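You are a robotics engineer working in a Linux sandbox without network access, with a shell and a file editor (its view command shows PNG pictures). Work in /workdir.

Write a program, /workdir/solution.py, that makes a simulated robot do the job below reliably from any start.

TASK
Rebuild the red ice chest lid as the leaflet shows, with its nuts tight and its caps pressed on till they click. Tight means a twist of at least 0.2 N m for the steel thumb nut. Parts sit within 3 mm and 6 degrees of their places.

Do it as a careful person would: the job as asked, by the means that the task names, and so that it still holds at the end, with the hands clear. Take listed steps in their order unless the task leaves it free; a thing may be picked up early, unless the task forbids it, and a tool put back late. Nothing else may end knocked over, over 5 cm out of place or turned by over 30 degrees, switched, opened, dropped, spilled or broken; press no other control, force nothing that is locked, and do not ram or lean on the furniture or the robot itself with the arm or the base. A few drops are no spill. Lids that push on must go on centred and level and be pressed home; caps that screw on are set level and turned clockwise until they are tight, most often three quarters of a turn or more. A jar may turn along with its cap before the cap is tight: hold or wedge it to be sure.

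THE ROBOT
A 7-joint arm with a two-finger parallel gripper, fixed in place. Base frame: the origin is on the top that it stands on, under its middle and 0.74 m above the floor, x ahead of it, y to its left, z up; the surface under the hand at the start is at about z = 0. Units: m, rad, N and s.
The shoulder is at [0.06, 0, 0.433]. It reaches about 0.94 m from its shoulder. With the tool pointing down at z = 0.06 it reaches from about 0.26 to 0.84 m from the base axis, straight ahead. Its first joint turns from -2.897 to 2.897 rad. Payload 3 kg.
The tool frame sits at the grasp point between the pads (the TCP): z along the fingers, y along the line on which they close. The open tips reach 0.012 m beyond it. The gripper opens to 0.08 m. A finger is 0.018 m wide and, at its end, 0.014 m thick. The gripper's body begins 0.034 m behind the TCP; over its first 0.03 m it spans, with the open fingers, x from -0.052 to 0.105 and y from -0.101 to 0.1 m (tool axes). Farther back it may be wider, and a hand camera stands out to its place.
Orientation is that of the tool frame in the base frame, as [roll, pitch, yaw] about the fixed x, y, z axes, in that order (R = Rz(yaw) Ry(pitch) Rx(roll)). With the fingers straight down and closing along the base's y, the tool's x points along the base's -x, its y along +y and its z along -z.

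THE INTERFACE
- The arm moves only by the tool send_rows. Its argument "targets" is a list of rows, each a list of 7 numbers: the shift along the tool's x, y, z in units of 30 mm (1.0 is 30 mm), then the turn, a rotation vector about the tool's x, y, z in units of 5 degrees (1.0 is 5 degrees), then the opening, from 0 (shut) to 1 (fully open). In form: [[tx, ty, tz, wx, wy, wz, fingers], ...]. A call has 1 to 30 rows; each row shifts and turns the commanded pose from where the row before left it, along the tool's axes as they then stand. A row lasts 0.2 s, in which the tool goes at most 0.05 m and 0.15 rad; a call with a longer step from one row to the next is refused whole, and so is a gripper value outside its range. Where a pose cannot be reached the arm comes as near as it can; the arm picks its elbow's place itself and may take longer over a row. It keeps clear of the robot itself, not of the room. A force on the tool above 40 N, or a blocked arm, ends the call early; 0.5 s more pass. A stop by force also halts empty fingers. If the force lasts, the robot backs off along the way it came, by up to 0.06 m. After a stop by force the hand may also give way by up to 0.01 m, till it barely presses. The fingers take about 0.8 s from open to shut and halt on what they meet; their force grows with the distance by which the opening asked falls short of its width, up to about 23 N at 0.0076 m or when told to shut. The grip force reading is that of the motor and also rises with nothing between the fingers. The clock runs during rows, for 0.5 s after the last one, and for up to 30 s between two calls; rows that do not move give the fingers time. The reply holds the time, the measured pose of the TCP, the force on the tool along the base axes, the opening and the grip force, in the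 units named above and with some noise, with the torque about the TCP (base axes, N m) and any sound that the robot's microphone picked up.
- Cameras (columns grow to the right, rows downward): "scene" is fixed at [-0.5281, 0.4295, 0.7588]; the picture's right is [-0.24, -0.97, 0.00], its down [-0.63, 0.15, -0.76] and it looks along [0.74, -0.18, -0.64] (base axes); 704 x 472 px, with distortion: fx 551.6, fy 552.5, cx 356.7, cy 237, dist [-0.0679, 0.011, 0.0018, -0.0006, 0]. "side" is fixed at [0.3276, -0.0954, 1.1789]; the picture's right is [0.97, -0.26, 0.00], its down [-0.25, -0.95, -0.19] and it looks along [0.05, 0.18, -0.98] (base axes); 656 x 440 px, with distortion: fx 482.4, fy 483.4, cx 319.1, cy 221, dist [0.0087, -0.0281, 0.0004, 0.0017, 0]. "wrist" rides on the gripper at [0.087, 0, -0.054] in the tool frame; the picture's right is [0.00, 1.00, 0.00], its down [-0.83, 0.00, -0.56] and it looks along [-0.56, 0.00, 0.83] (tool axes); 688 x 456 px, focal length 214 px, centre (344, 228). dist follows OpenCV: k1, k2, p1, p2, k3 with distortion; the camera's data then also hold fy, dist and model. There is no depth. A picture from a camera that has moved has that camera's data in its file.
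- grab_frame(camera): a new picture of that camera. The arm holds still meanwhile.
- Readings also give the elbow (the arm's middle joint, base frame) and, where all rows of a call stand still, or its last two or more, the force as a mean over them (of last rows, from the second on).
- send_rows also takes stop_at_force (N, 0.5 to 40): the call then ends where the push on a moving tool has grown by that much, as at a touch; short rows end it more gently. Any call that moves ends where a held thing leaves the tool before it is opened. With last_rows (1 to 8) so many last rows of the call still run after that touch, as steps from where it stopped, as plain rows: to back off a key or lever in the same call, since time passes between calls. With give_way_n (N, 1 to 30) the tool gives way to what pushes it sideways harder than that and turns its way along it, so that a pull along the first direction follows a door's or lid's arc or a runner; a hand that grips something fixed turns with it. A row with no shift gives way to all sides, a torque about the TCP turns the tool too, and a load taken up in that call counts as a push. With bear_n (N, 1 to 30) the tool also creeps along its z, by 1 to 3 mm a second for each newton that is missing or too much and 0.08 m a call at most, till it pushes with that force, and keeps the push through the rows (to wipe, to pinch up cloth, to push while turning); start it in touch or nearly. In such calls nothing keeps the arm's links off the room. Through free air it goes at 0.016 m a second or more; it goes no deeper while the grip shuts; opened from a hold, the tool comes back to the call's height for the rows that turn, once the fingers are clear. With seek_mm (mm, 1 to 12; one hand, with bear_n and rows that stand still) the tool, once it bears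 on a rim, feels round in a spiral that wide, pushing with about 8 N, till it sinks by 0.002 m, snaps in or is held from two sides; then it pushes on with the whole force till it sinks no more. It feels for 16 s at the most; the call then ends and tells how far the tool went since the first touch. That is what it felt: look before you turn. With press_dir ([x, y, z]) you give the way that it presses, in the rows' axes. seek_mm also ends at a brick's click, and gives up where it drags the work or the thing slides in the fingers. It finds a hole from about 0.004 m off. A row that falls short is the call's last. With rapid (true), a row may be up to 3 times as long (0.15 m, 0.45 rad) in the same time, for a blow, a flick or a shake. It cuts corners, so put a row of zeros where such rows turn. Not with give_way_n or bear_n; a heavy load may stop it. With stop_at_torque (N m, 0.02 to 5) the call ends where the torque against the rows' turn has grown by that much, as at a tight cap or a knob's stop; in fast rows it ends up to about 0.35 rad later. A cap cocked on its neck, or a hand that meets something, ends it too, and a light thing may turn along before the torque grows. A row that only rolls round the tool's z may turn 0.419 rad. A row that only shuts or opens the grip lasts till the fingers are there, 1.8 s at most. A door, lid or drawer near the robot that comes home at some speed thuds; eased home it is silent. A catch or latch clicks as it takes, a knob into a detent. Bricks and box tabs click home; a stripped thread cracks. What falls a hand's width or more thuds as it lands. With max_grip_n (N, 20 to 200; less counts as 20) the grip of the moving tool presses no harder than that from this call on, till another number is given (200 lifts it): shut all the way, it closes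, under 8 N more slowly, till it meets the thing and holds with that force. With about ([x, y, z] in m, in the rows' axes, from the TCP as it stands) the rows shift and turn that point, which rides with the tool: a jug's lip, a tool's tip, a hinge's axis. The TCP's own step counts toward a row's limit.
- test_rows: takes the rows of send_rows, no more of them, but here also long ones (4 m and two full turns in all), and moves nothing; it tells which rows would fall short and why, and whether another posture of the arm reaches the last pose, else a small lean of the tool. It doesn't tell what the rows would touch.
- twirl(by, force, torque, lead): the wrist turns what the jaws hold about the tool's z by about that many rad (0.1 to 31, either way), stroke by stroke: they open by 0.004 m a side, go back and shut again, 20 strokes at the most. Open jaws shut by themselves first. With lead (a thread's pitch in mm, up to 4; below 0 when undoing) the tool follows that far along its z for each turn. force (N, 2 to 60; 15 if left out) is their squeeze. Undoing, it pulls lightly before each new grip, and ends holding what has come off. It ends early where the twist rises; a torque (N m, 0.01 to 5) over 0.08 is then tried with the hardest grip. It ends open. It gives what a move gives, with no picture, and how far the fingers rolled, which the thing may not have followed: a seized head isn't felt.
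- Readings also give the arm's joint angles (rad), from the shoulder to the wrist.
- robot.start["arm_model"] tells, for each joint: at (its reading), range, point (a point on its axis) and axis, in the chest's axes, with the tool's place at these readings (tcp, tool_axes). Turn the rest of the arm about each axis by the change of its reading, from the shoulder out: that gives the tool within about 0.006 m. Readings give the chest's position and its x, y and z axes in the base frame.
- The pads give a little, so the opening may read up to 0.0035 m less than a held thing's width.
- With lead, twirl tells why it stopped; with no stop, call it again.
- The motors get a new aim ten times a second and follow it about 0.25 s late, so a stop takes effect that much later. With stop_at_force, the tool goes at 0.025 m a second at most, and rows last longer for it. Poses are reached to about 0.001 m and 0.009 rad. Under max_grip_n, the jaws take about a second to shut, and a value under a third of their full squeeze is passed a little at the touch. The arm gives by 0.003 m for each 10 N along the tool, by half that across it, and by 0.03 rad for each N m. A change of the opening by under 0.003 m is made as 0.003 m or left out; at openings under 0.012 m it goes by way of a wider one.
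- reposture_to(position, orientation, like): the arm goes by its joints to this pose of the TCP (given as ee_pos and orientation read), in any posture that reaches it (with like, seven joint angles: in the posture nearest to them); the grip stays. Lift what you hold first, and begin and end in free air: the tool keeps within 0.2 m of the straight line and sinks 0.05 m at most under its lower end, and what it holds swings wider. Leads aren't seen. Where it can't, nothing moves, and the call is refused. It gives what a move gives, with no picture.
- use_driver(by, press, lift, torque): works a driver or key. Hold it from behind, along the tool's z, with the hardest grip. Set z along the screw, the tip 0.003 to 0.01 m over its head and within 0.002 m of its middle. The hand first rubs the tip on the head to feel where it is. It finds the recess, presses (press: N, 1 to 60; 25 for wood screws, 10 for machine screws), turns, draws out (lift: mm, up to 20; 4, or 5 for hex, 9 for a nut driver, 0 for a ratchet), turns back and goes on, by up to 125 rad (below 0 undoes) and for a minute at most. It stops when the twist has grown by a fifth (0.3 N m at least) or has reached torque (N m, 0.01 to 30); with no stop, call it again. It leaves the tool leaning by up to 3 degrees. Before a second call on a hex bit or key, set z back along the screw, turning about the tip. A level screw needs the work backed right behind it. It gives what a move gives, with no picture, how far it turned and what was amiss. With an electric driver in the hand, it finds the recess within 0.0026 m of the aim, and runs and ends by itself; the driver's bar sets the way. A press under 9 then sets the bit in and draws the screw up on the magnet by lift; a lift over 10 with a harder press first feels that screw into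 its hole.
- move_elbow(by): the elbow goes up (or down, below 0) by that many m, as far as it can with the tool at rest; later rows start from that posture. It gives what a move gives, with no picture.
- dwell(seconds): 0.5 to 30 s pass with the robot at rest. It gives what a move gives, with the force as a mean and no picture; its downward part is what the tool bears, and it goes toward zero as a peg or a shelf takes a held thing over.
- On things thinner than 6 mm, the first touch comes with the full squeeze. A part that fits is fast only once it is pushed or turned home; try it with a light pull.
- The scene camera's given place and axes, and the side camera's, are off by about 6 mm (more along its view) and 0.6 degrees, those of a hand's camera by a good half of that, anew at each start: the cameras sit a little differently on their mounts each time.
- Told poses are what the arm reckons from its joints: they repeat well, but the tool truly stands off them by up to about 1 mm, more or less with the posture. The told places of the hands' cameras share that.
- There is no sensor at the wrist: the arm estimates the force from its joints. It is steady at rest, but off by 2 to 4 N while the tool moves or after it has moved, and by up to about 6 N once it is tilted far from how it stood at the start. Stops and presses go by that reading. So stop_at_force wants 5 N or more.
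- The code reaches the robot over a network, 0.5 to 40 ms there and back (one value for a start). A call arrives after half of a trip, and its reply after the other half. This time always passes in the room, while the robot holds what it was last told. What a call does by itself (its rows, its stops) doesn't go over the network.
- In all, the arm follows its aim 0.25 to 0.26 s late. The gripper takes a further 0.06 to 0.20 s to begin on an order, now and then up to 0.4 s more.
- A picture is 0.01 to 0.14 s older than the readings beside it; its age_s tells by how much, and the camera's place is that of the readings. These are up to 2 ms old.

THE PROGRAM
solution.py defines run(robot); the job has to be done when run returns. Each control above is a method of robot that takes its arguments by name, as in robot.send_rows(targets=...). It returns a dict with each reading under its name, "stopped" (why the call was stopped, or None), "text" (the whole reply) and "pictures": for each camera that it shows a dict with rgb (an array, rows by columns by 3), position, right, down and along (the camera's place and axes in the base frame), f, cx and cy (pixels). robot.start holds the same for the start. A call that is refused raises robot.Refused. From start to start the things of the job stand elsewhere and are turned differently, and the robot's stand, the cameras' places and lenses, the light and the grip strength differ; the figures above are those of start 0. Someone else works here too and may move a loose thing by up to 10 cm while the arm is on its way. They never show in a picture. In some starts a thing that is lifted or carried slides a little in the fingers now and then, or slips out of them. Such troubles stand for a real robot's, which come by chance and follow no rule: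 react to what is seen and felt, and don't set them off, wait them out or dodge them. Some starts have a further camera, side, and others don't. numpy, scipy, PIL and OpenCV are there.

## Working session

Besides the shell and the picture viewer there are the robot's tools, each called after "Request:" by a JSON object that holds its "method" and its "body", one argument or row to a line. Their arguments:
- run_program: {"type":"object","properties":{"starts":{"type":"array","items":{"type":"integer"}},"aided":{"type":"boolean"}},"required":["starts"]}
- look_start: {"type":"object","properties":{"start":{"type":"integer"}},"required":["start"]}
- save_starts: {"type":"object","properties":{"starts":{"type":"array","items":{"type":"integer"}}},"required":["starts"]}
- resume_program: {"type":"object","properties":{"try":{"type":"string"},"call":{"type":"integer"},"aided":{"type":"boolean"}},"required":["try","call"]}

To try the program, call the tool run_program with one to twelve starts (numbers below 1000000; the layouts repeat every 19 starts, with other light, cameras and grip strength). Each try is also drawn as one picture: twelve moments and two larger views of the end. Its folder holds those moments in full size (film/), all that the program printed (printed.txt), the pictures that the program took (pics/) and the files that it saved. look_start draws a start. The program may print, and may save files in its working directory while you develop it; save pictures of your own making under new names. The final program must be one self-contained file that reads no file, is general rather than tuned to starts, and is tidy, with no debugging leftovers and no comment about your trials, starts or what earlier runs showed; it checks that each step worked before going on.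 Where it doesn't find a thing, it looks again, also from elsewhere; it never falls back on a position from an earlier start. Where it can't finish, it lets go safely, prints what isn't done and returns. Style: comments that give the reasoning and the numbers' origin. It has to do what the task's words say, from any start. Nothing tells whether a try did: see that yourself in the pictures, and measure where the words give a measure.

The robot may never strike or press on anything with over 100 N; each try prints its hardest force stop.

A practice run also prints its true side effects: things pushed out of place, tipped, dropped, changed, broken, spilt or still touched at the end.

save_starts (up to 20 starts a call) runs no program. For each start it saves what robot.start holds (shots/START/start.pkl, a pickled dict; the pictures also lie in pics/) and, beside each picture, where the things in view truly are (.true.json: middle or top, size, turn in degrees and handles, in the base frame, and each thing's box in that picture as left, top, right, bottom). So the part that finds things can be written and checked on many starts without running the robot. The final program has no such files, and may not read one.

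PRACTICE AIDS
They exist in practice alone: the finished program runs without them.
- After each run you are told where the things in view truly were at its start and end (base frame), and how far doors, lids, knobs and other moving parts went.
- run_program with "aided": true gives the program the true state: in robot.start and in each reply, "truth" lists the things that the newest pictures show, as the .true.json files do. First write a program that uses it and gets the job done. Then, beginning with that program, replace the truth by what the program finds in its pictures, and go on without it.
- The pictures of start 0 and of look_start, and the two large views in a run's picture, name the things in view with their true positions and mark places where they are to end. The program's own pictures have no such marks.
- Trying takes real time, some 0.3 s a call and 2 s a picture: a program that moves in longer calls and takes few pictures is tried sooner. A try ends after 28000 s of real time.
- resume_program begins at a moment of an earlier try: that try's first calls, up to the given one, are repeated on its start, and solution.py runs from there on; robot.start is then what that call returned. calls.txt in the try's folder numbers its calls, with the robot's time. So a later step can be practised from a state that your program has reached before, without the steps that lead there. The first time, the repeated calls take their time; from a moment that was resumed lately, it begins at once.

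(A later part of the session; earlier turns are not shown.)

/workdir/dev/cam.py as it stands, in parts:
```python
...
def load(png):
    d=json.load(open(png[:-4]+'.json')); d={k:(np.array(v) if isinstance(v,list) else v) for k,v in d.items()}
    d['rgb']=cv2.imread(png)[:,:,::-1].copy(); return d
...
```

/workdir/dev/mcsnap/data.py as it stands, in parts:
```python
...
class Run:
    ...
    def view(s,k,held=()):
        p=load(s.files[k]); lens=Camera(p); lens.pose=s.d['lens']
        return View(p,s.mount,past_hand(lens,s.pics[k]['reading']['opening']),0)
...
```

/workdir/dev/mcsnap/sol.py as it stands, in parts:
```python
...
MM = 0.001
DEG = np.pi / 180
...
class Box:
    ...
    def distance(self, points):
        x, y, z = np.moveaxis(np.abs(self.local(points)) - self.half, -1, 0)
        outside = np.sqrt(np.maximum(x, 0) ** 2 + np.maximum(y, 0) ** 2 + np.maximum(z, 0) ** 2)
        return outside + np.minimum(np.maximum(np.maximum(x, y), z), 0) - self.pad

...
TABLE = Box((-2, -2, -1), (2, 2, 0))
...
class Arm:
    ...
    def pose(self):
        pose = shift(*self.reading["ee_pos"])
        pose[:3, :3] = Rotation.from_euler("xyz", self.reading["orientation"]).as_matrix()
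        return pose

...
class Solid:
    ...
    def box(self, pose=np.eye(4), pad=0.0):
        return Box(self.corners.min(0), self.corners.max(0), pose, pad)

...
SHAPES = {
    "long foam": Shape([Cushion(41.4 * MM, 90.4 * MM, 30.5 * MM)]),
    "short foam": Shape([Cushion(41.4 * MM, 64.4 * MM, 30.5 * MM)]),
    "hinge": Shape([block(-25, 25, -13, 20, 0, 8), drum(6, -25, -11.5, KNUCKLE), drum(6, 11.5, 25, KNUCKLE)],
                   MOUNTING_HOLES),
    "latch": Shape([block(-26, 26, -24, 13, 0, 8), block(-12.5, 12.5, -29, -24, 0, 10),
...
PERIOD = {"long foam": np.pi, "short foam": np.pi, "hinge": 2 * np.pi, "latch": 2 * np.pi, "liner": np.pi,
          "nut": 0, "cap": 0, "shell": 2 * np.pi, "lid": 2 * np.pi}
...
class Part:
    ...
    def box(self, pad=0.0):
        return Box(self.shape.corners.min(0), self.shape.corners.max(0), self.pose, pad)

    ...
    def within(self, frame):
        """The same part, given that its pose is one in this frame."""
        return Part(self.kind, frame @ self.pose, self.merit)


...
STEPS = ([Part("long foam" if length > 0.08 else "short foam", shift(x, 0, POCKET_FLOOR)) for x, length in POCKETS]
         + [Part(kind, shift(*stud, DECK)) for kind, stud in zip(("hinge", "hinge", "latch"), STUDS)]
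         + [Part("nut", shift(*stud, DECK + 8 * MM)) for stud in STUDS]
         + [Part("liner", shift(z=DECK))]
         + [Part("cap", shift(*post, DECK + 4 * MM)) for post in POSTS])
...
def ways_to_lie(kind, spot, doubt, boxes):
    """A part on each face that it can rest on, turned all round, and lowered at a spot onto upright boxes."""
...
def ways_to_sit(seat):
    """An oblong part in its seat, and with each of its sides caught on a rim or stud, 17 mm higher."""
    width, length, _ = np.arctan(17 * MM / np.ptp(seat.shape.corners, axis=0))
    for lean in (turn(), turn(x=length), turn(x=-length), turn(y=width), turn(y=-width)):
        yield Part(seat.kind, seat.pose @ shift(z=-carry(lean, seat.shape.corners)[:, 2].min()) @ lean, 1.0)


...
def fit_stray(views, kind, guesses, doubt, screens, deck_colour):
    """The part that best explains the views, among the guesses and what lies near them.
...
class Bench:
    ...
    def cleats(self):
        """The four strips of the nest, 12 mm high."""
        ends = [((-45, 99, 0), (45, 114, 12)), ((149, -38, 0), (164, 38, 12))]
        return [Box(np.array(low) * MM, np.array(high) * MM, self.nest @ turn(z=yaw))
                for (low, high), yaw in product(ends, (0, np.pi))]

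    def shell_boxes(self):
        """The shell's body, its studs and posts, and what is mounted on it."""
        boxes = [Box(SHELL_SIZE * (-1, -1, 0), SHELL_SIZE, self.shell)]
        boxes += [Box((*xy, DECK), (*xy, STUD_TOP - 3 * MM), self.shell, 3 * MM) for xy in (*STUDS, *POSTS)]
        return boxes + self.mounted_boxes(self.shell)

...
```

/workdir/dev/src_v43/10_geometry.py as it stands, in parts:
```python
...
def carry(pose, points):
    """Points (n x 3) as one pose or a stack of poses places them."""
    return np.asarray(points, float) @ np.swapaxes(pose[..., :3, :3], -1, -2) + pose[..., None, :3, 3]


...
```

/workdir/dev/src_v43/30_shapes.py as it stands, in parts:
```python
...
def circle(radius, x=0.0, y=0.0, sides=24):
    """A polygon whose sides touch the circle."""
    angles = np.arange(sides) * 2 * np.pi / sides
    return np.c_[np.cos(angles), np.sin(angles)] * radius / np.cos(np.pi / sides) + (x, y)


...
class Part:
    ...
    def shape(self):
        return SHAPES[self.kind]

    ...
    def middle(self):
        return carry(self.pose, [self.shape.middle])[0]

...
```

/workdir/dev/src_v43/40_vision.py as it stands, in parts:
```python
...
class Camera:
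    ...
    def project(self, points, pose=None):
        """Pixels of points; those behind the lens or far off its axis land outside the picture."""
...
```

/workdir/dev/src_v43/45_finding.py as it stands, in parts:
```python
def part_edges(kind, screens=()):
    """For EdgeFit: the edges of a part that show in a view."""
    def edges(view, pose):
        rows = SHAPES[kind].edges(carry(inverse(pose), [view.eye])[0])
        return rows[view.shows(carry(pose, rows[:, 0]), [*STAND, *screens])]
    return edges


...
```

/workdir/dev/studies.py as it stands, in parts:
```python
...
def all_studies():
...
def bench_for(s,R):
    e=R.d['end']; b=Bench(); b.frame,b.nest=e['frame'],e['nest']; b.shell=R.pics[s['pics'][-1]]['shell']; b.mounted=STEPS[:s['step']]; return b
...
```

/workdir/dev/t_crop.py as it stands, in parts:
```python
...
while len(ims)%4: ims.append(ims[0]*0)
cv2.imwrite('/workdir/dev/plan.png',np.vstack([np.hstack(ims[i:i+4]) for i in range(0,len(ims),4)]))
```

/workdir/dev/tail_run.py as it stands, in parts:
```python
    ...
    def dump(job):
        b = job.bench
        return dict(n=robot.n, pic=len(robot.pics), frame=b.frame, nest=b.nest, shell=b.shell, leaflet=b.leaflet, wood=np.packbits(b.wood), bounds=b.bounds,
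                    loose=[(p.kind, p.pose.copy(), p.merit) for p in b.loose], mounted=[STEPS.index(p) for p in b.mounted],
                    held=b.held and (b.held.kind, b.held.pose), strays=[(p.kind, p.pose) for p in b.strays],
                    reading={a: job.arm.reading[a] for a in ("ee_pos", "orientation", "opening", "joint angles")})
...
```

```bash
cd /workdir/dev; cat src/60_hands.py
```

```text
# ---------------------------------------------------------------------------
# Picking parts up and setting them down.
# ---------------------------------------------------------------------------

def in_hand(part_pose, tool, grip):
    """The part's pose in the tool frame once the pads have centred it and lie flat on it."""
    pose = inverse(tool) @ part_pose
    middle, axis = carry(pose, [grip.middle])[0], pose[:3, :3] @ grip.axis
    swing = np.cross(axis, (0, np.sign(axis[1]), 0))
    swing = unit(swing) * np.arcsin(np.linalg.norm(swing))
    return shift(middle[0], 0, middle[2]) @ turn(*swing) @ shift(*-middle) @ pose


def attitude(yaw, tilt=0, roll=0):
    """The hand with its camera toward `yaw`, leaning back by `tilt` and sideways by `roll` (degrees)."""
    return turn(z=yaw * DEG) @ DOWN @ turn(y=tilt * DEG) @ turn(x=roll * DEG)


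class Grip:
    """A way to take a part. It is given in mm and degrees, in the part's frame if that lies flat.

    The pads close at (x, y) on two faces `width` apart, the camera toward `yaw`, the lowest
    fingertip `tips` above the underside. For tight places the hand may lean back (`tilt`) or
    sideways (`roll`), or stand turned (`skew`) or off the middle (`aside`): closing then draws
    the light part into line. The price is 0 for the best grip, and under 1 for upright ones.
    For a part that lies awry the figures refer to another `frame`. With that, or with a roll,
    the grip is rough: it holds the part too vaguely for mounting, and serves to lay it down anew.
    """

    def __init__(self, x, y, tips, yaw, width, price, tilt=0, roll=0, skew=0, aside=0, frame=None):
        self.rough, frame = frame is not None or roll != 0, np.eye(4) if frame is None else frame
        self.width = width * MM
        self.span = (width + 2 * abs(aside) + 30 * abs(np.sin(skew * DEG)) + 14 * abs(np.sin(roll * DEG))) * MM
        frame = frame @ shift(x * MM, y * MM, tips * MM + TIP * np.cos(tilt * DEG) + FINGER * abs(np.sin(tilt * DEG)))
        self.middle, self.axis = frame[:3, 3], (frame @ turn(z=yaw * DEG))[:3, 1]
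        self.pose = frame @ attitude(yaw + skew, tilt, roll) @ shift(y=aside * MM)
        self.price = price + bool(tilt) + abs(tilt) / 40 + bool(skew or aside) + abs(skew) / 15 + abs(aside) / 16

    @property
    def held(self):
        return in_hand(np.eye(4), self.pose, self)


@cache
def grips_for(kind):
    tilts, across, along = (0, 15, -15, 30, 43), (90, -90), (0, 180)
    if "foam" in kind:
        # 12 mm of the block between the pads, which is as much as will stand proud of the deck.
        ys = (0, -20, 20) if kind == "long foam" else (0, -10, 10)
        grips = [Grip(0, y, 17, yaw, 41, abs(y) / 60, tilt) for y, yaw, tilt in product(ys, across, tilts)]
        grips += [Grip(0, y, 17, yaw, 41, abs(y) / 60, tilt, aside=aside)
                  for y, yaw, tilt, aside in product(ys, across, (0, 20), (-8, 8, -16, 16))]
        # In the lane between shell and leaflet, the hand's broad side has to lean away from the leaflet.
        grips += [Grip(0, y, tips, yaw, 41, 4 + abs(y) / 60 + roll / 20, roll=side * roll, aside=side * aside)
                  for y, tips, yaw, side, roll, aside in
                  product(np.multiply(ys, 1.4), (14, 18), across, (-1, 1), (10, 15, 20), (0, 7, 14))]
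        if kind == "short foam":
            grips += [Grip(0, 0, 17, yaw, 64, 0.6, tilt) for yaw, tilt in product(along, tilts)]
        return grips
    if kind in ("hinge", "latch"):
        # By the ends of the row of holes, so that a push on the stud cannot tip the plate.
        if kind == "hinge":
            holds = [(0, 1, 90, 50, 0), (0, 9, 90, 50, 0.7), (0, 3.5, 0, 33, 1.5), (-18, 9, 0, 44, 1.5), (18, 9, 0, 44, 1.5)]
        else:
            holds = [(0, -1, 90, 52, 0), (0, -9, 90, 52, 0.7), (0, -11, 0, 48, 1.5)]
        return [Grip(x, y, 1.5, yaw + half, width, price, tilt, skew=skew)
                for (x, y, yaw, width, price), half, tilt, skew in product(holds, along, tilts, (0, -20, 20))]
    if kind == "liner":
        return [Grip(x, 0, 16.5, yaw, 17.4, abs(x) / 30, tilt) for x, yaw, tilt in product((0, -15, 15), along, tilts)]
    if kind == "shell":   # by the rib between the middle pockets, 2 mm off their floors
        return [Grip(0, y, 10, yaw, 16, abs(y) / 20, tilt) for y, yaw, tilt in product((0, -10, 10), across, tilts)]
    if kind == "lid":     # by the liner's handle, across it or end to end
        return [Grip(0, 0, 42, yaw, width, price, tilt) for yaws, width, price in ((along, 17.4, 0), (across, 70, 0.5))
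                for yaw, tilt in product(yaws, tilts)]
    # At 9 mm the fingertips stay above the latch's hook beside a nut, and the liner's back beside a cap.
    # Under the stand's plate the hand has to lean far back, and only the fingers' ends get there.
    width, yaws = 24 if kind == "nut" else 17.5, range(0, 360, 15)
    return ([Grip(0, 0, 9, yaw, width, 0, tilt) for yaw, tilt in product(yaws, tilts)]
            + [Grip(0, 0, 9, yaw, width, 1, tilt, aside=aside) for yaw, tilt, aside in product(yaws, (0, 30), (-20, 20))]
            + [Grip(-short * np.cos(yaw * DEG), -short * np.sin(yaw * DEG), 6.5, yaw, width, short / 10, tilt)
               for yaw, tilt, short in product(range(0, 360, 5), (43, 49, 55), (4, 7))])


def rough_grips(part):
    """The grips for a part that lies awry: on each pair of faces whose normal is about level."""
    x, y, z = np.eye(3)
    rim = [(np.cos(angle), np.sin(angle), 0) for angle in np.arange(0, 180, 15) * DEG]
    foam = [((0, along, 15), axis, width) for along in (0, -15, 15, -25, 25) for axis, width in ((x, 41), (z, 30))]
    holds = {"long foam": foam, "short foam": foam + [((0, 0, 15), y, 64)],
             "hinge": [((0, along, 4), x, 50) for along in (3, -6, 13)] + [((0, 3.5, 4), y, 33), ((0, 0, 4), z, 8)],
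             "latch": [((0, along, 4), x, 52) for along in (-5, -16, 6)] + [((0, -11, 7), y, 48), ((0, -5, 4), z, 8)],
             "liner": [((along, 0, 26), y, 17.4) for along in (0, -15, 15)],
             "nut": [((0, 0, 13), axis, 24) for axis in rim] + [((0, 0, 9), z, 18)],
             "cap": [((0, 0, 8.5), axis, 17.5) for axis in rim] + [((0, 0, 8.5), z, 17)]}[part.kind]
    grips = []
    for middle, axis, width in holds:
        east, north, up = part.pose[:3, :3] @ axis
        if abs(up) < (0.7 if PERIOD[part.kind] else 0.3):
            frame = level(*carry(part.pose, [np.array(middle) * MM])[0, :2], np.arctan2(-east, north),
                          carry(part.pose, [np.array(middle) * MM])[0, 2]) @ turn(x=np.arcsin(up))
            grips += [Grip(0, 0, -deep, yaw, width, (12 - deep) / 6 + 3 * abs(up) - bool(tilt), tilt, frame=inverse(part.pose) @ frame)
                      for deep, yaw, tilt in product((12, 9, 6, 3, 0, -5)[:5 + ("foam" in part.kind)], (0, 180),
                                                     (0, 15, -15, -27, 30, 43))]
    return grips


def releases(kind, grip):
    """Poses over a level spot in which a part in a rough grip may be let go, with prices; the best first.

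    The hand leans as far as the table allows, to bring the part upright or at least nearer to it.
    """
    hand, held, options = hand_spheres(grip.width + 6 * MM), grip.held, []
    for tilt, roll in product(range(-40, 66, 5), range(-50, 51, 10)):
        tool = attitude(0, tilt, roll)
        pose = turn(z=-heading(tool @ held)) @ tool @ held
        foot = carry(pose, SHAPES[kind].corners)[:, 2].min()
        fall = max(0, foot + 3 * MM - (carry(tool, hand[:, :3])[:, 2] - hand[:, 3]).min())
        lean = np.arccos(min(1, abs(pose[2, 2]) if "foam" in kind else max(-1, pose[2, 2])))
        price = lean / (8 * DEG) + fall / (4 * MM) + (abs(tilt) + abs(roll)) / 40
        options.append((price, shift(-pose[0, 3], -pose[1, 3], fall - foot) @ pose))
    return sorted(options, key=lambda option: option[0])


def touches_at(spots):
    """Poses in which the shut fingers stand on one of the spots, the first being the best; and their prices."""
    leans = [(0, 0), (20, 0), (-15, 0), (35, 0), *product((0, 15), (-32, -26, -15, 15, 26, 32))]
    poses, prices = [], []
    for (rank, spot), yaw, (tilt, roll) in product(enumerate(spots), range(0, 360, 10), leans):
        hand = attitude(yaw, tilt, roll)
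        lowest = np.array([-FINGER * np.sign(hand[2, 0].round(3)), -14 * MM * np.sign(hand[2, 1].round(3)), TIP])
        poses.append(shift(*spot) @ hand @ shift(*-lowest))
        prices.append(rank / 10 + (abs(tilt) + abs(roll)) / 30)
    return np.array(poses), np.array(prices)


# Where the fingertips can stand on a part to drag it (mm).
TOPS = {"long foam": [(0, 0, 30.5), (0, -25, 30.5), (0, 25, 30.5)], "short foam": [(0, 0, 30.5)],
        "hinge": [(0, 4, 8), (0, -7, 8), (-17, 0, 8), (17, 0, 8), (-18, 22, 12), (18, 22, 12)],
        "latch": [(0, -5, 8), (0, 7, 8), (-18, -14, 8), (18, -14, 8)],
        "liner": [(0, 0, 31), (-80, 0, 14.6), (80, 0, 14.6)], "nut": [(0, 0, 18)], "cap": [(0, 0, 17)]}


@dataclass(eq=False)
class Reach:
    """How to get at a part: the way leads along the fingers to the grip."""
    part: Part
    grip: Grip
    opening: float
    way: Way
    lift: Way = None   # the way by which the part could have come down


class Hands:
    """Takes and leaves parts."""

    HOVER = 0.075   # this far back from a grip, the part is in the middle of the hand's picture
    LIFT = 0.05     # carried this high, a part clears everything on the table or on the shell
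    TOUCH = 6       # N; the force reading wanders by up to 4 N while the arm moves
    REGRIP = 8.0    # the price of a grip that has to be changed before the part can be mounted

    def __init__(self, arm, bench, eyes):
        self.arm, self.bench, self.eyes = arm, bench, eyes
        self.grip = None
        self.origin = None    # where the held part was taken from
        self.way_out = []     # tool poses that lead from the work back to free air
        self.depth = 0        # how many parts are waiting for others to be moved
        self.doubted = None   # the pose of the part that last seemed to have moved under the hand

    def hold(self, part):
        self.bench.held = part
        self.arm.load = NOTHING if part is None else part.spheres

    def shut(self, kind):
        """Hard parts get the full grip, foam no more than it takes to hold it safely."""
        self.arm.set_fingers(0, max_grip_n=22 if "foam" in kind else 200)

    def feels(self, kind, grip):
        """Whether the shut fingers have the part. Foam gives by about 17 mm, the pads by up to 3.5 mm."""
        give = 30 * MM if "foam" in kind else 5 * MM
        return grip.width - give < self.arm.opening < grip.width + 3 * MM

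    def carefully(self, stopped=None):
        """Check a move that was made with a part in the hand."""
        kind = self.bench.held.kind
        if self.arm.dropped or not self.feels(kind, self.grip):
            raise Trouble(f"the {kind} slipped out of the fingers")
        if stopped:
            raise Trouble(f"a move with the {kind} was stopped: {stopped}")

    def back_out(self):
        """Go back to free air, from as far as the tool has got on its way in; gives the reason if that fails."""
        poses, self.way_out, here = self.way_out, [], self.arm.aim
        legs = [k for k, (a, b) in enumerate(zip(poses, poses[1:]), 1)
                if differ(a, here) + differ(here, b) < differ(a, b) + 2 * MM]
        return self.arm.move(*poses[max(legs, default=0):], step=0.02) if poses else None

    # -- picking --

    def reaches(self, part, grips, boxes):
        """The free ways to those grips, with 7 mm beside each pad or, at a price, 3 mm."""
        own = part.boxes(-0.5 * MM) if PERIOD[part.kind] else []
        for span, (room, penalty) in product({grip.span for grip in grips}, ((14 * MM, 0), (6 * MM, 0.5))):
            some, opening = [grip for grip in grips if grip.span == span], min(WIDE, span + room)
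            ways = np.array([[part.pose @ grip.pose @ shift(z=-back) for back in (self.HOVER, 0.03, 0)] for grip in some])
            postures, costs = self.arm.postures(ways, opening, boxes + own)
            # The robot itself stays 9 to 16 mm off its stand, and refuses rows that lead closer.
            for gap, others, rate in ((8 * MM, boxes, 100), (16 * MM, [], 200)):
                costs += rate * np.maximum(0, gap - self.arm.hand_gap(ways[:, -1], opening, others, table=False))
            costs += penalty
            for grip, poses, posture, cost in zip(some, ways, postures, costs):
                if np.isfinite(cost):
                    yield Reach(part, grip, opening, Way(cost + grip.price, poses, posture))

    def lifting(self, held, tool, grip, boxes):
        """The way by which a part, gripped at this tool pose, could have come down."""
        return self.arm.way_in([tool], grip.width, boxes, held.spheres, self.LIFT)

    def plan_pick(self, part, onward=lambda grip: 0.0, ignoring=()):
        """The cheapest Reach for a part, or None. `onward` gives the cost of going on from a grip."""
        boxes, grips = self.bench.obstacles(part, *ignoring), rough_grips(part) if part.awry else grips_for(part.kind)
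        best, enough = None, np.inf   # reaches that cost more than `enough` will hardly be better in all
        for price in sorted({int(grip.price) for grip in grips}):
            if price > enough:
                break
            found = self.reaches(part, [grip for grip in grips if int(grip.price) == price], boxes)
            for reach in sorted(found, key=lambda reach: reach.way.cost):
                if reach.way.cost > enough:
                    break
                there = reach.way.cost
                further = releases(part.kind, reach.grip)[0][0] if reach.grip.rough else onward(reach.grip)
                reach.way.cost += further
                if best is None or reach.way.cost < best.way.cost:
                    reach.lift = self.lifting(Part(part.kind, reach.grip.held), reach.way.poses[-1], reach.grip, boxes)
                if reach.lift:
                    best, enough = reach, there + (further if further >= self.REGRIP or reach.grip.rough else further / 2)
        return best

    def plan_any(self, parts, onward=lambda grip: 0.0):
        """The cheapest Reach for one of the parts; or None, after a look or a move so that there may be one."""
        if reaches := [reach for part in parts if (reach := self.plan_pick(part, onward))]:
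            return min(reaches, key=lambda reach: reach.way.cost)
        if unchecked := [part for part in parts if part.merit < 1]:
            self.eyes.check(unchecked)
        elif not (any(self.make_way(part, onward) for part in parts) or any(map(self.drag, parts))):
            for part in parts:
                self.bench.distrust(part)
            raise Blocked(f"no {parts[0].kind} can be reached", parts[0].pose)
        return None

    def inspect(self, part):
        """Measure a part from where the hand hovers over it."""
< truncated lines 252-277 >
...ingers(reach.opening)
        fit = fit_part([self.eyes.snap()], Part(part.kind, level(*drawn[:2, 3], heading(drawn))), 5 * MM)
        note("drawn in", round(fit.support, 2), fit.count, (inverse(drawn) @ fit.pose)[:3, 3] / MM)
        if fit.support > 0.5 and fit.count > 15:
            part.pose = fit.pose

    def missed(self, part, message):
        """The Trouble after a grip that failed: the part was seen amiss, or has been upset."""
        self.bench.distrust(part)
        return Missing(message, part.pose)

    def pick(self, reach):
        """Look once more from above a part, take it and lift it. Gives False if it has to be planned anew."""
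        arm, part, grip = self.arm, reach.part, reach.grip
        kind, upward, hover, boxes = part.kind, part.pose[:3, 2], reach.way.poses[0], self.bench.obstacles(part)
        arm.set_fingers(reach.opening)
        arm.travel(hover, reach.way.posture)
        self.inspect(part)
        goal = part.pose @ grip.pose
        if not PERIOD[kind]:
            goal[:3, :3] = hover[:3, :3]
        if (part.kind != kind or part.pose[:3, 2] @ upward < 0 or differ(goal, reach.way.poses[-1]) > 0.03
                or arm.hand_gap(goal[None], reach.opening, boxes)[0] < -1.5 * MM):
            return False
        self.way_out = [goal @ shift(z=-self.HOVER)]
        stopped = arm.move(goal @ shift(z=-0.035))
        for force in (self.TOUCH, 1.5 * self.TOUCH) * (not stopped):   # the first stop may be a false one
            if arm.move(goal, stop_at_force=force) in (None, OUT_OF_REACH) or arm.told("passed its limit"):
                break
        barred = arm.told(OUT_OF_REACH)
        short = np.linalg.norm(arm.pose[:3, 3] - goal[:3, 3]) > (5 * MM if barred else 2.5 * MM)
        if short:
            arm.vain.append(goal)
        if short and not barred:
            raise self.missed(part, f"the fingers did not get down to the {kind}")
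        if short or self.has_moved(part):
            self.back_out()
            return False
        if grip.span > grip.width and not grip.rough:
            self.draw_in(reach)
        self.shut(kind)
        gripped = arm.pose
        if not self.feels(kind, grip):
            width = arm.opening
            arm.set_fingers(reach.opening)
            raise self.missed(part, f"the fingers closed to {width / MM:.0f} mm on the {kind}")
        if part.awry and arm.move(shift(z=15 * MM) @ arm.aim, step=0.004, stop_at_force=9) and not arm.dropped:
            arm.set_fingers(reach.opening)
            raise self.missed(part, f"the {kind} is stuck")
        self.bench.loose = [other for other in self.bench.loose if other is not part]
        self.grip, self.origin = grip, part.pose
        self.hold(Part(kind, in_hand(part.pose, gripped, grip), 1.0))
        if way := self.lifting(self.bench.held, arm.aim, grip, boxes):
            self.way_out = list(way.poses[-2::-1])
        self.carefully(self.back_out())
        return True

    def take(self, plan):
        """Pick what `plan()` gives; plan anew if it gives nothing yet, or if a close look changes the plan."""
        for _ in range(20):
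            if (reach := plan()) and self.pick(reach):
                return
        raise Trouble("no part could be taken")

    # -- setting down --

    def plan_place(self, places, held, grip, prices=0.0):
        """The cheapest Way that sets the held part down in one of the poses, or None."""
        opening = min(WIDE, grip.width + 6 * MM)
        ends, hand = np.array(places) @ inverse(held.pose), hand_spheres(opening)
        # A hand that leans far back has little room above the table, and may have gripped a little low.
        ends[:, 2, 3] += np.maximum(0, 1 * MM - clearance([TABLE], carry(ends, hand[:, :3]), hand[:, 3]))
        return self.arm.way_in(ends, opening, self.bench.obstacles(held), held.spheres, self.LIFT, prices)

    def bring(self, way):
        """Carry the held part along a way until it is over the end."""
        self.arm.travel(way.poses[0], way.posture)
        self.way_out = list(way.poses[-2::-1])
        self.carefully(self.arm.move(*way.poses[1:-1], step=0.02, stop_at_force=15))

    def let_go(self):
        """Ease off first, or the fingertips would be pressed onto whatever bears the part."""
        self.arm.move(shift(z=1.2 * MM) @ self.arm.aim)
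        self.arm.set_fingers(self.grip.width + 6 * MM)
        self.hold(None)

    def set_down(self, way, part):
        """Carry the held part along a Way and lower it till it touches; it should then lie as `part` says."""
        arm, goal = self.arm, way.poses[-1]
        self.bring(way)
        self.carefully(arm.move(shift(z=min(15 * MM, arm.aim[2, 3] - goal[2, 3])) @ goal))
        # The first stop may be a false one. The heavy shell sags in the grip, and so touches early.
        for _ in range(2):
            if arm.pose[2, 3] > goal[2, 3] + (8 if part.kind in WHOLE and arm.reading["stopped"] else 2) * MM:
                arm.move(shift(z=-1 * MM) @ goal, step=0.003, stop_at_force=self.TOUCH)
                self.carefully()
        self.let_go()
        # A level leg would take the part along: leave straight upward wherever the stand allows.
        upward = [shift(z=z) @ arm.aim for z in np.linspace(self.LIFT, 0.01, 5)]
        if np.isfinite(arm.postures([upward], arm.opening, self.bench.furniture())[1][0]):
            self.way_out = upward[:1]
        if self.grip.rough:
            self.bench.strays.append(part)
        elif part.kind in WHOLE:
            self.bench.shell = part.pose
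        else:
            self.bench.loose.append(part)
        self.back_out()
        self.eyes.round_up()

    def free_places(self, kind, yaws, boxes, margin):
        """Poses in which a part would lie on bare table, `margin` off the boxes."""
        body = SHAPES[kind].spheres
        body = body[body[:, 2] < 6 * MM]
        places = np.array([level(*spot[:2], heading(self.bench.frame) + yaw)
                           for spot, yaw in product(self.eyes.table_points(0.03), yaws)])
        places = places[self.bench.is_table(carry(places, body[:, :3]))]
        return places[clearance(boxes + STAND, carry(places, body[:, :3]), body[:, 3]) > margin]

    def awkwardness(self, part, spots):
        """How hard the part would be to take at each spot: for walls, neighbours and the arm's reach."""
        cramped = np.min([box.distance(spots + (0, 0, 0.08)) for box in self.bench.furniture() + STAND], 0)
        crowded = np.min([box.distance(spots) for box in self.bench.obstacles(part)], 0) - part.shape.radius
        stretch = np.abs(np.linalg.norm(spots[:, :2] - AXIS, axis=1) - 0.48)
        behind = np.abs(np.arctan2(spots[:, 1], spots[:, 0] - AXIS[0]))   # the first joint ends at 2.9 rad
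        return 10 * np.maximum(0, [0.125 - cramped, 0.03 - crowded, stretch - 0.18, (behind - 2.5) / 5]).sum(0)

    def put_aside(self, onward=lambda grip: 0.0):
        """Set the held part down on a free spot near by, from which it can be taken in a good grip."""
        arm, bench, held, rough = self.arm, self.bench, self.bench.held, self.grip.rough
        yaws = np.arange(0, 360, 30) * DEG
        places = self.free_places(held.kind, yaws if PERIOD[held.kind] else (0,), bench.obstacles() + bench.reserved,
                                  0.024 if rough else 0.015)
        spots = places[:, :3, 3]
        price = np.linalg.norm(spots[:, :2] - arm.pose[:2, 3], axis=1) + self.awkwardness(held, spots)
        # Each spot is tried in all its free turns; the place that the part came from comes last.
        choices = [places[(spots == spot).all(1)] for spot in dict.fromkeys(map(tuple, spots[np.argsort(price)]))][:12]
        if not PERIOD[held.kind]:
            choices = [[choice[0] @ turn(z=yaw) for yaw in yaws] for choice in choices]
        rests = [pose for _, pose in releases(held.kind, self.grip)[:24:3]] if rough else [np.eye(4)]
        for rest, choice in product(rests, choices):
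            if way := self.plan_place(choice @ rest, held, self.grip):
                part = Part(held.kind, choice[way.choice], 1.0)
                if (reach := self.plan_pick(part, onward)) and reach.way.cost < self.REGRIP:
                    return self.set_down(way, part)
        if way := self.plan_place([self.origin], held, self.grip):
            return self.set_down(way, Part(held.kind, self.origin, 1.0))
        raise Trouble(f"there is no free spot for the {held.kind}")

    def clear(self, in_way, areas=()):
        """Move all parts that are `in_way` to places outside the areas; gives whether any was moved."""
        kept, moved = self.bench.reserved, False
        self.bench.reserved, self.depth = kept + list(areas), self.depth + 1
        try:
            for _ in range(30):
                if not (parts := list(filter(in_way, self.bench.loose))):
                    break
                reach, moved = self.plan_any(parts), True
                if reach and self.pick(reach):
                    self.put_aside()
        except Blocked as trouble:
            note(trouble)
            self.eyes.round_up()
        finally:
            self.bench.reserved, self.depth = kept, self.depth - 1
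        return moved

    def make_way(self, part, onward):
        """Move the parts that block the hand's way to a part, or the lift after it; gives whether any was moved."""
        near = [other for other in self.bench.loose if other is not part and apart(other.pose, part.pose) < 0.4]
        if self.depth > 2 or not (reach := self.plan_pick(part, onward, near)):
            return False
        reach = self.plan_pick(part, onward, [other for other in near if self.plan_pick(other)]) or reach
        body = Part(part.kind, reach.grip.held)
        down, up = (np.concatenate([np.linspace(a, b, 8) for a, b in zip(way.poses, way.poses[1:])])
                    for way in (reach.way, reach.lift))

        def blocks(other):
            boxes = [other.box(3 * MM)]
            return other is not part and apart(other.pose, part.pose) > 5 * MM and min(
                clearance(boxes, carry(poses, shape[:, :3]), shape[:, 3]).min() - margin for poses, shape, margin in (
                    (down, hand_spheres(reach.opening), 0), (up, hand_spheres(reach.grip.width + 6 * MM), 0),
                    (up[:-7], body.spheres, 0), (up[:1], body.spheres, 6 * MM))) < 0

        return self.clear(blocks, [body.within(pose).box(0.06) for pose in reach.lift.poses])

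    def stands(self, spots, boxes):
        """The dozen best pairs of poses that bring the shut fingers down on one of the spots."""
        touches, prices = touches_at(spots)
        gaps = self.arm.hand_gap(touches, 0, boxes, table=False)
        prices = prices + 100 * np.maximum(0, 8 * MM - gaps)
        order = [k for k in np.argsort(prices) if gaps[k] > 0][:200]
        ways = np.array([[touch @ shift(z=-self.HOVER), touch] for touch in touches[order]]).reshape(-1, 2, 4, 4)
        costs = self.arm.postures(ways, 0, boxes)[1] + prices[order]
        return ways[[k for k in np.argsort(costs)[:12] if np.isfinite(costs[k])]]

    def strokes(self, part, moves, boxes):
        """Ways to set the shut fingers to a part, each with a stroke and the move that this should make.

        Hard parts follow fingertips that stand on them. Foam clings to the table as it does to the
        tips, and follows only part of the way: it is better pushed from behind.
        """
        soft = "foam" in part.kind
        for move in moves if soft else ():
            line = part.pose[:3, 3] + (0, 0, 6 * MM) - np.arange(0, 0.09, 1 * MM)[:, None] * unit(move)
            yield self.stands(line[part.box().distance(line) > 12 * MM][:15:7], boxes + [part.box()]), move, move
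        ways = self.stands(carry(part.pose, np.array(TOPS[part.kind]) * MM), boxes)
        for move in moves:
            yield ways, move * (1 + soft), move

    def plan_drag(self, part):
        """The Way by which the shut fingers slide a part to where it can be taken, or toward there; or None."""
        boxes, body = self.bench.obstacles(part), part.spheres
        moves = np.array([(far * np.cos(angle), far * np.sin(angle), 0)
                          for far, angle in product((0.03, 0.06, 0.09), np.arange(0, 360, 15) * DEG)])
        # On its way the part must come no closer to anything than it is now, or than 5 mm.
        swept = body[:, :3] + np.linspace(0, moves, 9, axis=1)[:, :, None]
        gaps = clearance(boxes + STAND, swept, body[:, 3])
        moves = moves[(gaps.min(1) > min(gaps[0, 0], 5 * MM) - 0.5 * MM) & self.bench.is_table(swept[:, -1])]
        price = self.awkwardness(part, part.pose[:3, 3] + moves) + np.linalg.norm(moves, axis=1)
        fallback, now = None, self.awkwardness(part, part.pose[None, :3, 3])
        for ways, stroke, move in self.strokes(part, moves[np.argsort(price)[:20]], boxes):
            paths = np.array([[hover, touch, shift(*stroke / 2) @ touch, shift(*stroke) @ touch, shift(*stroke) @ hover]
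                              for hover, touch in ways]).reshape(-1, 5, 4, 4)
            postures, costs = self.arm.postures(paths, 0, boxes)
            if np.isfinite(costs).any():
                best = np.argmin(costs + np.arange(len(costs)) / 10)
                way = Way(costs[best], paths[best], postures[best])
                if self.plan_pick(Part(part.kind, shift(*move) @ part.pose), ignoring=[part]):
                    return way
                if fallback is None and self.awkwardness(part, part.pose[None, :3, 3] + move) < now:
                    fallback = way
        return fallback

    def drag(self, part):
        """Slide a flat part that cannot be gripped where it lies; gives whether there was a way to.

        The fingertips go 2 mm lower than their spot, which on top of a part presses with about 5 N.
        """
        arm, before = self.arm, part.pose
        way = self.plan_drag(part) if part.kind in TOPS and not part.awry else None
        if way is None:
            return False
        arm.set_fingers(0)
        arm.travel(way.poses[0], way.posture)
        self.inspect(part)
        if differ(part.pose, before) > 0.02:
            return True
        hover, touch, middle, end, _ = shift(*part.pose[:3, 3] - before[:3, 3]) @ way.poses
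        self.way_out, above = [hover], shift(z=4 * MM) @ touch
        if arm.move(above @ shift(z=-0.03)) or arm.move(above, stop_at_force=8):
            arm.vain.append(touch)
            raise Missing(f"the fingers did not get down to the {part.kind}", part.pose)
        arm.move(shift(z=-2 * MM) @ touch, step=0.002)
        arm.move(shift(z=-2 * MM) @ end, step=0.005, stop_at_force=15)
        self.way_out = [shift(*(0, 0, 6 * MM) + 3 * MM * unit((touch - end)[:3, 3])) @ arm.aim, arm.aim @ shift(z=-self.HOVER)]
        self.back_out()
        arm.set_fingers(WIDE)
        self.eyes.search(shift(*(middle - touch)[:3, 3]) @ part.pose, 0.09)
        return True
```

```bash
cd /workdir/dev; cat > t_merit.py <<'EOF'
from studies import *
import sol
S=all_studies()
TRUE=[78,79,80,83,86,87,88,*range(236,240),243,*range(248,260),*range(264,270),*range(272,279),282,285,287,302,328,329,330,337,338,339,340,341,347,349,350,351]
FALSE=[81,82,84,85,240,241,242,*range(244,248),260,261,262,270,271,279,280,281,283,284,286,*range(288,302),*range(303,328),*range(332,337),*range(342,347),348]
idx=sorted(TRUE+FALSE+[331,263])
part_=int(sys.argv[1]); out={}; runs={}
for i in idx[part_::2]:
    s=S[i]
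    if s['merit']<0.25: continue
    R=runs.setdefault(s['run'],None) or Run(s['run']); runs[s['run']]=R
    b=bench_for(s,R); views=[R.view(k) for k in s['pics']]; kind=s['kind']; size=SHAPES[kind].radius
    doubt,boxes=max(10*MM,size/4),b.shell_boxes(); spot=s['middle']+(0.002,-0.001,0)
    g=list(ways_to_lie(kind,spot,doubt,[TABLE]+b.cleats()+boxes))
    for seat in STEPS if PERIOD[kind] else ():
        if seat.kind==kind and seat not in b.mounted and seat.within(b.shell).box().distance(spot)<0.02: g+=ways_to_sit(seat.within(b.shell))
    t=time.time(); p=fit_stray(views,kind,g,doubt,boxes,R.deck)
    out[i]=dict(pose=p.pose,merit=p.merit,true=i in TRUE,false=i in FALSE)
    print(i,'T' if i in TRUE else 'F' if i in FALSE else '?',s['run'],kind,s['merit'],round(p.merit,2),(p.middle/MM).round(),round(np.arccos(p.pose[2,2].clip(-1,1))/DEG),f'{time.time()-t:.1f}s',flush=True)
pickle.dump(out,open(f'merit_{sys.argv[2]}_{part_}.pkl','wb'))
EOF
pkill -STOP -f t_dry.py; export OMP_NUM_THREADS=1; (python3 t_merit.py 0 a > m0.txt &  python3 t_merit.py 1 a > m1.txt; wait); pkill -CONT -f t_dry.py; sort -n m0.txt m1.txt
```

```text
78 T 024_start77 long foam 0.99 0.99 [  64. -319.   14.] 1 12.0s
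79 T 024_start77 liner 0.82 0.86 [ 663. -205.   16.] 0 6.4s
80 T 024_start80 nut 0.48 0.39 [  53. -321.   11.] 64 8.9s
81 F 024_start80 nut 0.31 0.34 [ 207. -334.    8.] 164 9.1s
82 F 024_start80 nut 0.3 0.0 [ 544. -328.    9.] 0 7.6s
83 T 024_start80 nut 0.5 0.78 [  62. -313.    8.] 2 9.1s
84 F 024_start80 nut 0.28 0.31 [ 207. -335.   11.] 155 9.0s
86 T 024_start81 long foam 0.86 0.95 [ 406. -290.   14.] 0 10.0s
87 T 024_start82 liner 0.79 0.83 [248. 370.  15.] 0 5.9s
88 T 024_start82 cap 0.65 0.81 [353. -97.   8.] 0 2.4s
236 T 025_start100 long foam 1.0 1.0 [ 406. -288.   15.] 0 10.0s
237 T 025_start104 long foam 0.95 0.96 [598. 326.  15.] 0 11.1s
238 T 025_start104 long foam 0.97 0.99 [600. 329.  15.] 1 10.5s
239 T 025_start104 latch 0.77 0.8 [208. 173.  33.] 2 40.9s
240 F 025_start107 cap 0.33 0.36 [120. 334.  61.] 90 2.9s
241 F 025_start107 cap 0.27 0.31 [297. 335.  59.] 80 2.5s
242 F 025_start107 cap 0.36 0.42 [130. 333.  59.] 89 2.4s
243 T 025_start107 cap 0.86 0.86 [178. 121.   7.] 2 2.1s
244 F 025_start107 cap 0.34 0.01 [138. 164.  12.] 77 2.1s
245 F 025_start107 cap 0.45 0.47 [158. 202.  38.] 95 2.1s
246 F 025_start107 cap 0.47 0.5 [148. 173.  26.] 85 2.1s
248 T 025_start108 long foam 0.62 0.86 [ 293. -216.   15.] 1 10.7s
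249 T 025_start111 long foam 0.91 1.0 [359.  41.  15.] 0 10.7s
250 T 025_start111 latch 0.69 0.79 [210. 171.  32.] 0 39.7s
251 T 025_start112 nut 0.58 0.73 [ -11. -403.    8.] 4 7.6s
252 T 025_start113 long foam 0.74 0.92 [ 255. -171.   31.] 13 11.0s
253 T 025_start113 long foam 0.99 0.99 [  -7. -289.   15.] 0 10.1s
254 T 025_start95 latch 0.61 0.82 [211. 174.  32.] 1 37.3s
255 T 026_start114 short foam 0.84 0.91 [528. 393.  15.] 1 7.7s
256 T 026_start114 long foam 0.8 0.89 [570. 345.  15.] 1 9.8s
257 T 026_start114 cap 0.53 0.56 [479. 424.   8.] 87 2.2s
258 T 026_start114 cap 0.85 0.91 [486. 407.   7.] 180 2.1s
259 T 026_start115 long foam 0.95 0.96 [450. -56.  15.] 1 9.8s
263 ? 026_start117 short foam 0.43 0.53 [-386.   62.   15.] 0 7.9s
264 T 026_start122 nut 0.58 0.66 [ 703. -100.    9.] 3 7.0s
265 T 026_start122 cap 0.54 0.6 [ 590. -166.    9.] 90 2.1s
266 T 026_start122 cap 0.82 0.87 [ 605. -179.    8.] 1 2.3s
267 T 026_start123 long foam 0.8 0.93 [599. 323.  15.] 1 9.5s
268 T 026_start123 long foam 0.87 1.0 [602. 323.  15.] 0 11.2s
269 T 026_start124 long foam 0.69 0.79 [ 259. -220.   21.] 0 11.5s
270 F 026_start126 hinge 0.48 0.47 [ 67. 227.  38.] 81 34.1s
271 F 026_start126 hinge 0.63 0.43 [ 36. 171.   7.] 161 12.1s
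272 T 026_start129 long foam 0.62 0.97 [ 355. -287.   15.] 1 11.1s
273 T 026_start129 short foam 0.7 0.95 [ 589. -387.   15.] 0 8.8s
274 T 026_start129 long foam 0.72 0.99 [ 292. -226.   15.] 0 11.4s
275 T 026_start130 liner 0.72 0.76 [190. 264.  48.] 2 8.8s
276 T 026_start130 liner 0.83 0.83 [507.  56.  16.] 0 6.4s
277 T 027_start133 latch 0.86 0.86 [605. 366.   6.] 1 42.9s
278 T 027_start133 latch 0.86 0.86 [585. 339.   7.] 1 40.8s
282 T 027_start133 nut 0.52 0.52 [438. 264.   7.] 1 9.3s
283 F 027_start133 nut 0.27 0.35 [589. 134.   8.] 179 9.7s
284 F 027_start133 nut 0.34 0.4 [224.  60.   7.] 24 8.7s
285 T 027_start133 nut 0.65 0.65 [439. 265.   9.] 178 9.2s
286 F 027_start133 nut 0.39 0.44 [508. 348.   6.] 34 9.4s
287 T 027_start133 nut 0.47 0.5 [487. 351.  11.] 92 9.1s
288 F 027_start133 nut 0.35 0.37 [219.  59.   9.] 37 9.4s
290 F 027_start133 nut 0.36 0.42 [139. 347.  43.] 83 9.9s
291 F 027_start133 nut 0.54 0.45 [ 72. 232.  36.] 91 7.2s
292 F 027_start133 nut 0.38 0.38 [508. 347.  13.] 92 8.6s
293 F 027_start133 nut 0.38 0.41 [ 808. -124.   12.] 90 8.9s
295 F 027_start133 nut 0.41 0.44 [ 72. 224.  36.] 88 8.4s
297 F 027_start133 nut 0.35 0.35 [315. 351.  44.] 102 9.5s
299 F 027_start133 nut 0.53 0.53 [-151.  230.   16.] 90 7.3s
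300 F 027_start133 nut 0.32 0.74 [319. 130.   8.] 6 9.5s
301 F 027_start133 nut 0.4 0.38 [510. 348.  11.] 37 9.2s
302 T 027_start133 nut 0.51 0.55 [487. 352.  12.] 88 9.1s
303 F 027_start133 nut 0.45 0.49 [ 804. -126.    8.] 95 8.6s
304 F 027_start133 nut 0.37 0.38 [122. 337.  60.] 9 10.2s
305 F 027_start133 nut 0.35 0.37 [132. 336.  66.] 35 10.5s
306 F 027_start133 nut 0.4 0.4 [506. 347.  10.] 66 8.2s
308 F 027_start133 nut 0.49 0.59 [ 804. -126.   10.] 93 8.7s
309 F 027_start133 nut 0.44 0.44 [ 811. -125.    6.] 93 7.6s
312 F 027_start133 nut 0.42 0.54 [ 73. 217.  30.] 90 8.0s
313 F 027_start133 nut 0.39 0.42 [509. 347.   8.] 28 9.4s
314 F 027_start133 nut 0.51 0.51 [ 807. -126.    6.] 95 8.8s
315 F 027_start133 nut 0.37 0.46 [ 747. -123.    9.] 89 9.2s
316 F 027_start133 nut 0.49 0.46 [ 808. -127.    8.] 94 7.9s
319 F 027_start133 nut 0.36 0.45 [ 74. 225.  38.] 89 8.5s
320 F 027_start133 nut 0.4 0.38 [506. 345.  13.] 77 9.5s
321 F 027_start133 nut 0.48 0.44 [ 748. -123.   10.] 86 9.2s
322 F 027_start133 nut 0.51 0.56 [ 808. -127.   10.] 95 7.8s
323 F 027_start133 nut 0.54 0.53 [ 806. -127.    6.] 94 7.9s
326 F 027_start133 nut 0.35 0.48 [ 52. 180.  12.] 117 5.2s
328 T 027_start136 cap 0.86 0.86 [423. 506.  50.] 1 2.2s
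329 T 027_start136 cap 0.89 0.89 [430. 242.   7.] 1 2.2s
330 T 027_start138 long foam 1.0 1.0 [ 378. -272.   15.] 0 11.3s
331 ? 027_start138 nut 0.47 0.47 [ 285. -125.    6.] 8 8.6s
332 F 027_start138 nut 0.3 0.24 [ 175. -362.   11.] 66 8.3s
337 T 027_start138 nut 0.8 0.79 [ 308. -101.    8.] 3 8.7s
338 T 027_start138 liner 0.77 0.77 [ 75. 359.  22.] 8 6.3s
339 T 027_start138 liner 0.76 0.76 [ 247. -233.   16.] 0 6.3s
340 T 027_start141 hinge 0.86 0.87 [ 366. -191.    1.] 174 32.0s
341 T 027_start141 nut 0.37 0.37 [ 578. -287.   12.] 63 8.5s
347 T 027_start141 nut 0.47 0.47 [ 579. -288.   12.] 64 9.2s
348 F 027_start141 nut 0.37 0.35 [ 552. -731.    6.] 70 8.0s
349 T 027_start141 nut 0.7 0.74 [ 596. -265.    8.] 4 8.1s
350 T 027_start145 nut 0.76 0.77 [402.   6.   9.] 4 8.9s
351 T 027_start151 nut 0.8 0.8 [ 444. -587.    8.] 4 8.8s
```

```bash
cd /workdir/dev; cat > t_over.py <<'EOF'
"""t_over.py tag idx ... : crops of studies with the fitted edges"""
from studies import *
S=all_studies(); M={}
for k in (0,1): M.update(pickle.load(open(f'merit_{sys.argv[1]}_{k}.pkl','rb')))
rows=[]
for i in map(int,sys.argv[2:]):
    s=S[i]; R=Run(s['run']); p=Part(s['kind'],M[i]['pose']); b=bench_for(s,R); ims=[]; raw=[]
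    for k in s['pics']:
        v=R.view(k); c=v.project(p.middle[None])[0]; h=(p.shape.radius*1.9)*v.focal[0]/np.linalg.norm(v.eye-p.middle); sc=120/h
        im=cv2.warpAffine(v.rgb,np.array([[sc,0,120-sc*c[0]],[0,sc,120-sc*c[1]]]),(240,240),flags=cv2.INTER_CUBIC)
        im=(255*(im.clip(0,255)/255)**0.7).astype(np.uint8)[...,::-1].copy(); cv2.putText(im,f'{i}:{k}',(5,20),0,0.6,(0,255,255),2); raw.append(im.copy())
        e=part_edges(p.kind,b.shell_boxes())(v,p.pose)
        for q in (v.project(carry(p.pose,e[:,0]))-c)*sc+120: cv2.circle(im,tuple(np.rint(q).astype(int)),1,(0,255,0),-1)
        ims.append(im)
    while len(ims)<3: ims.append(ims[0]*0); raw.append(ims[0]*0)
    rows.append(np.hstack(raw+ims))
cv2.imwrite('plan.png',np.vstack(rows))
EOF
python3 t_over.py a 80 341 287 302 282 285
```

```text
(no output)
```

View /workdir/dev/plan.png

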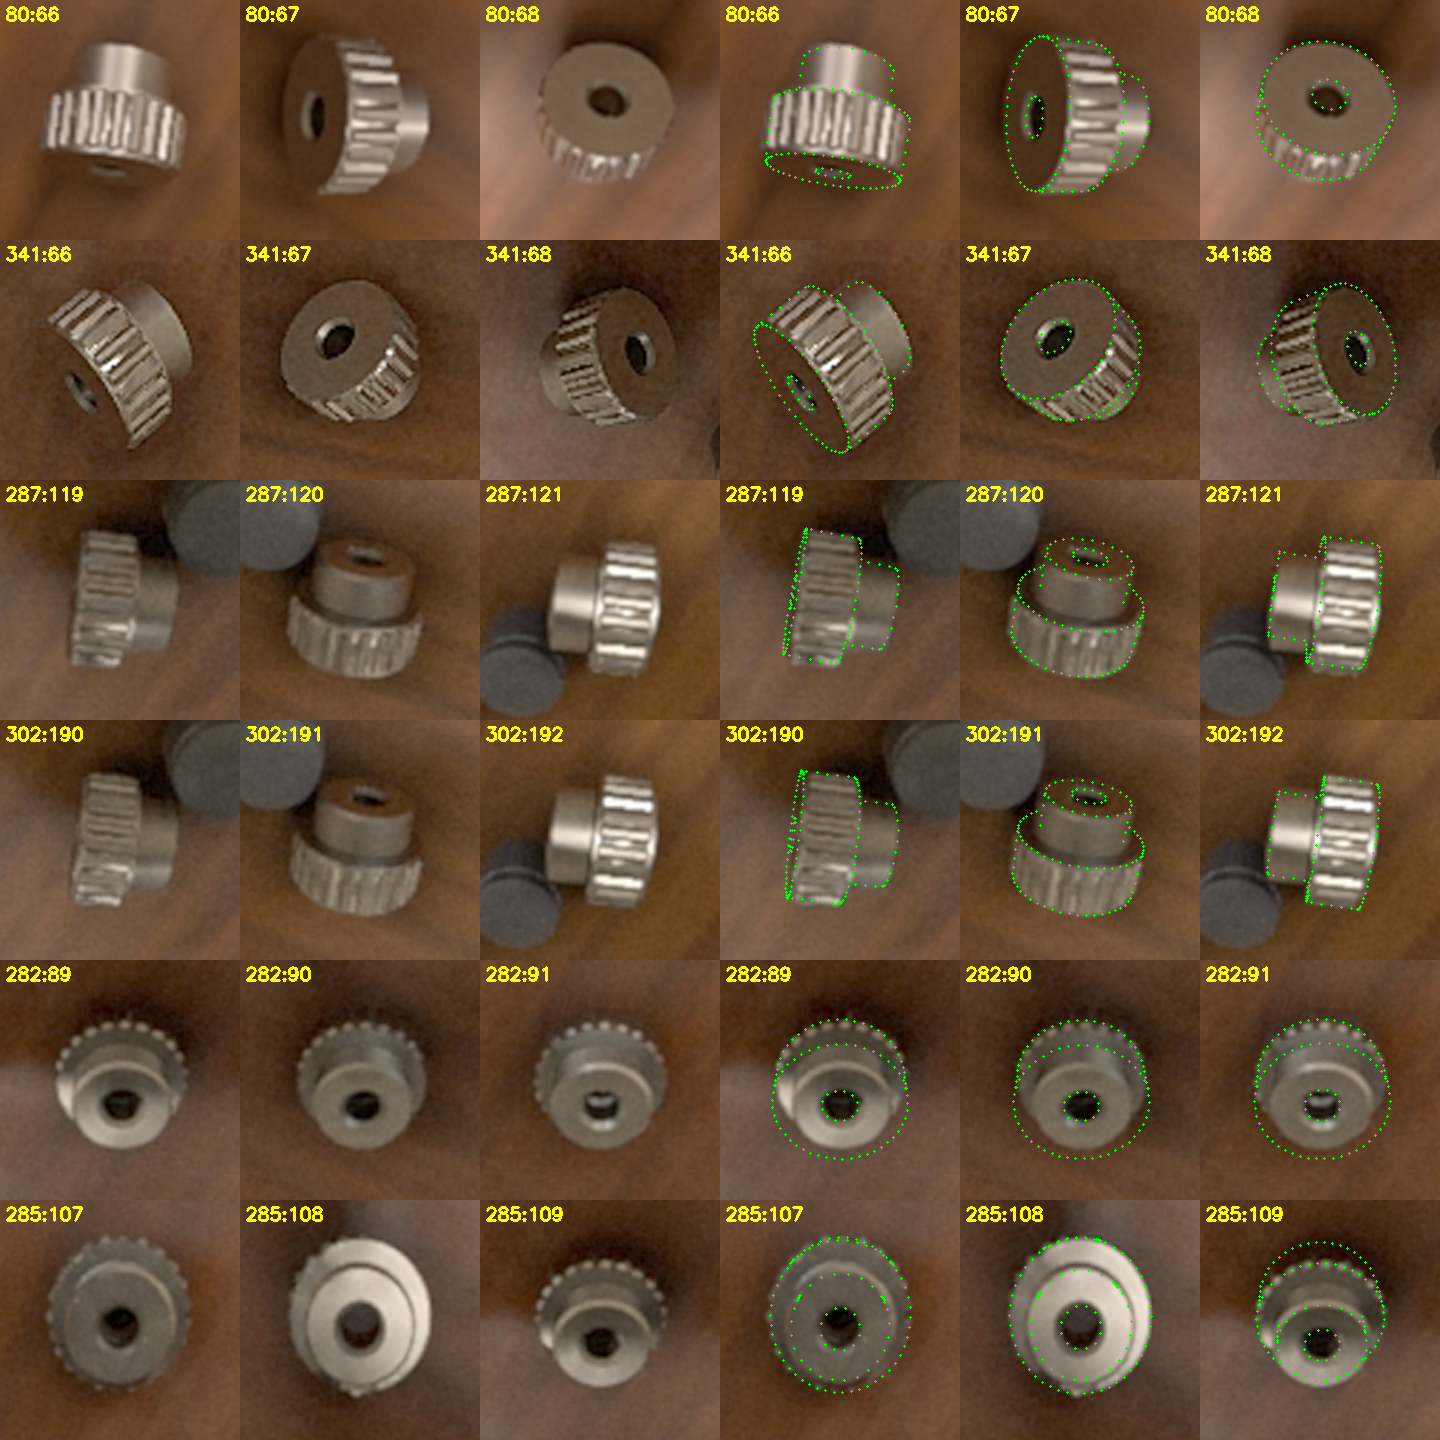

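```bash
cd /workdir/dev; python3 t_over.py a 308 299 312 321 246 300
```

```text
(no output)
```

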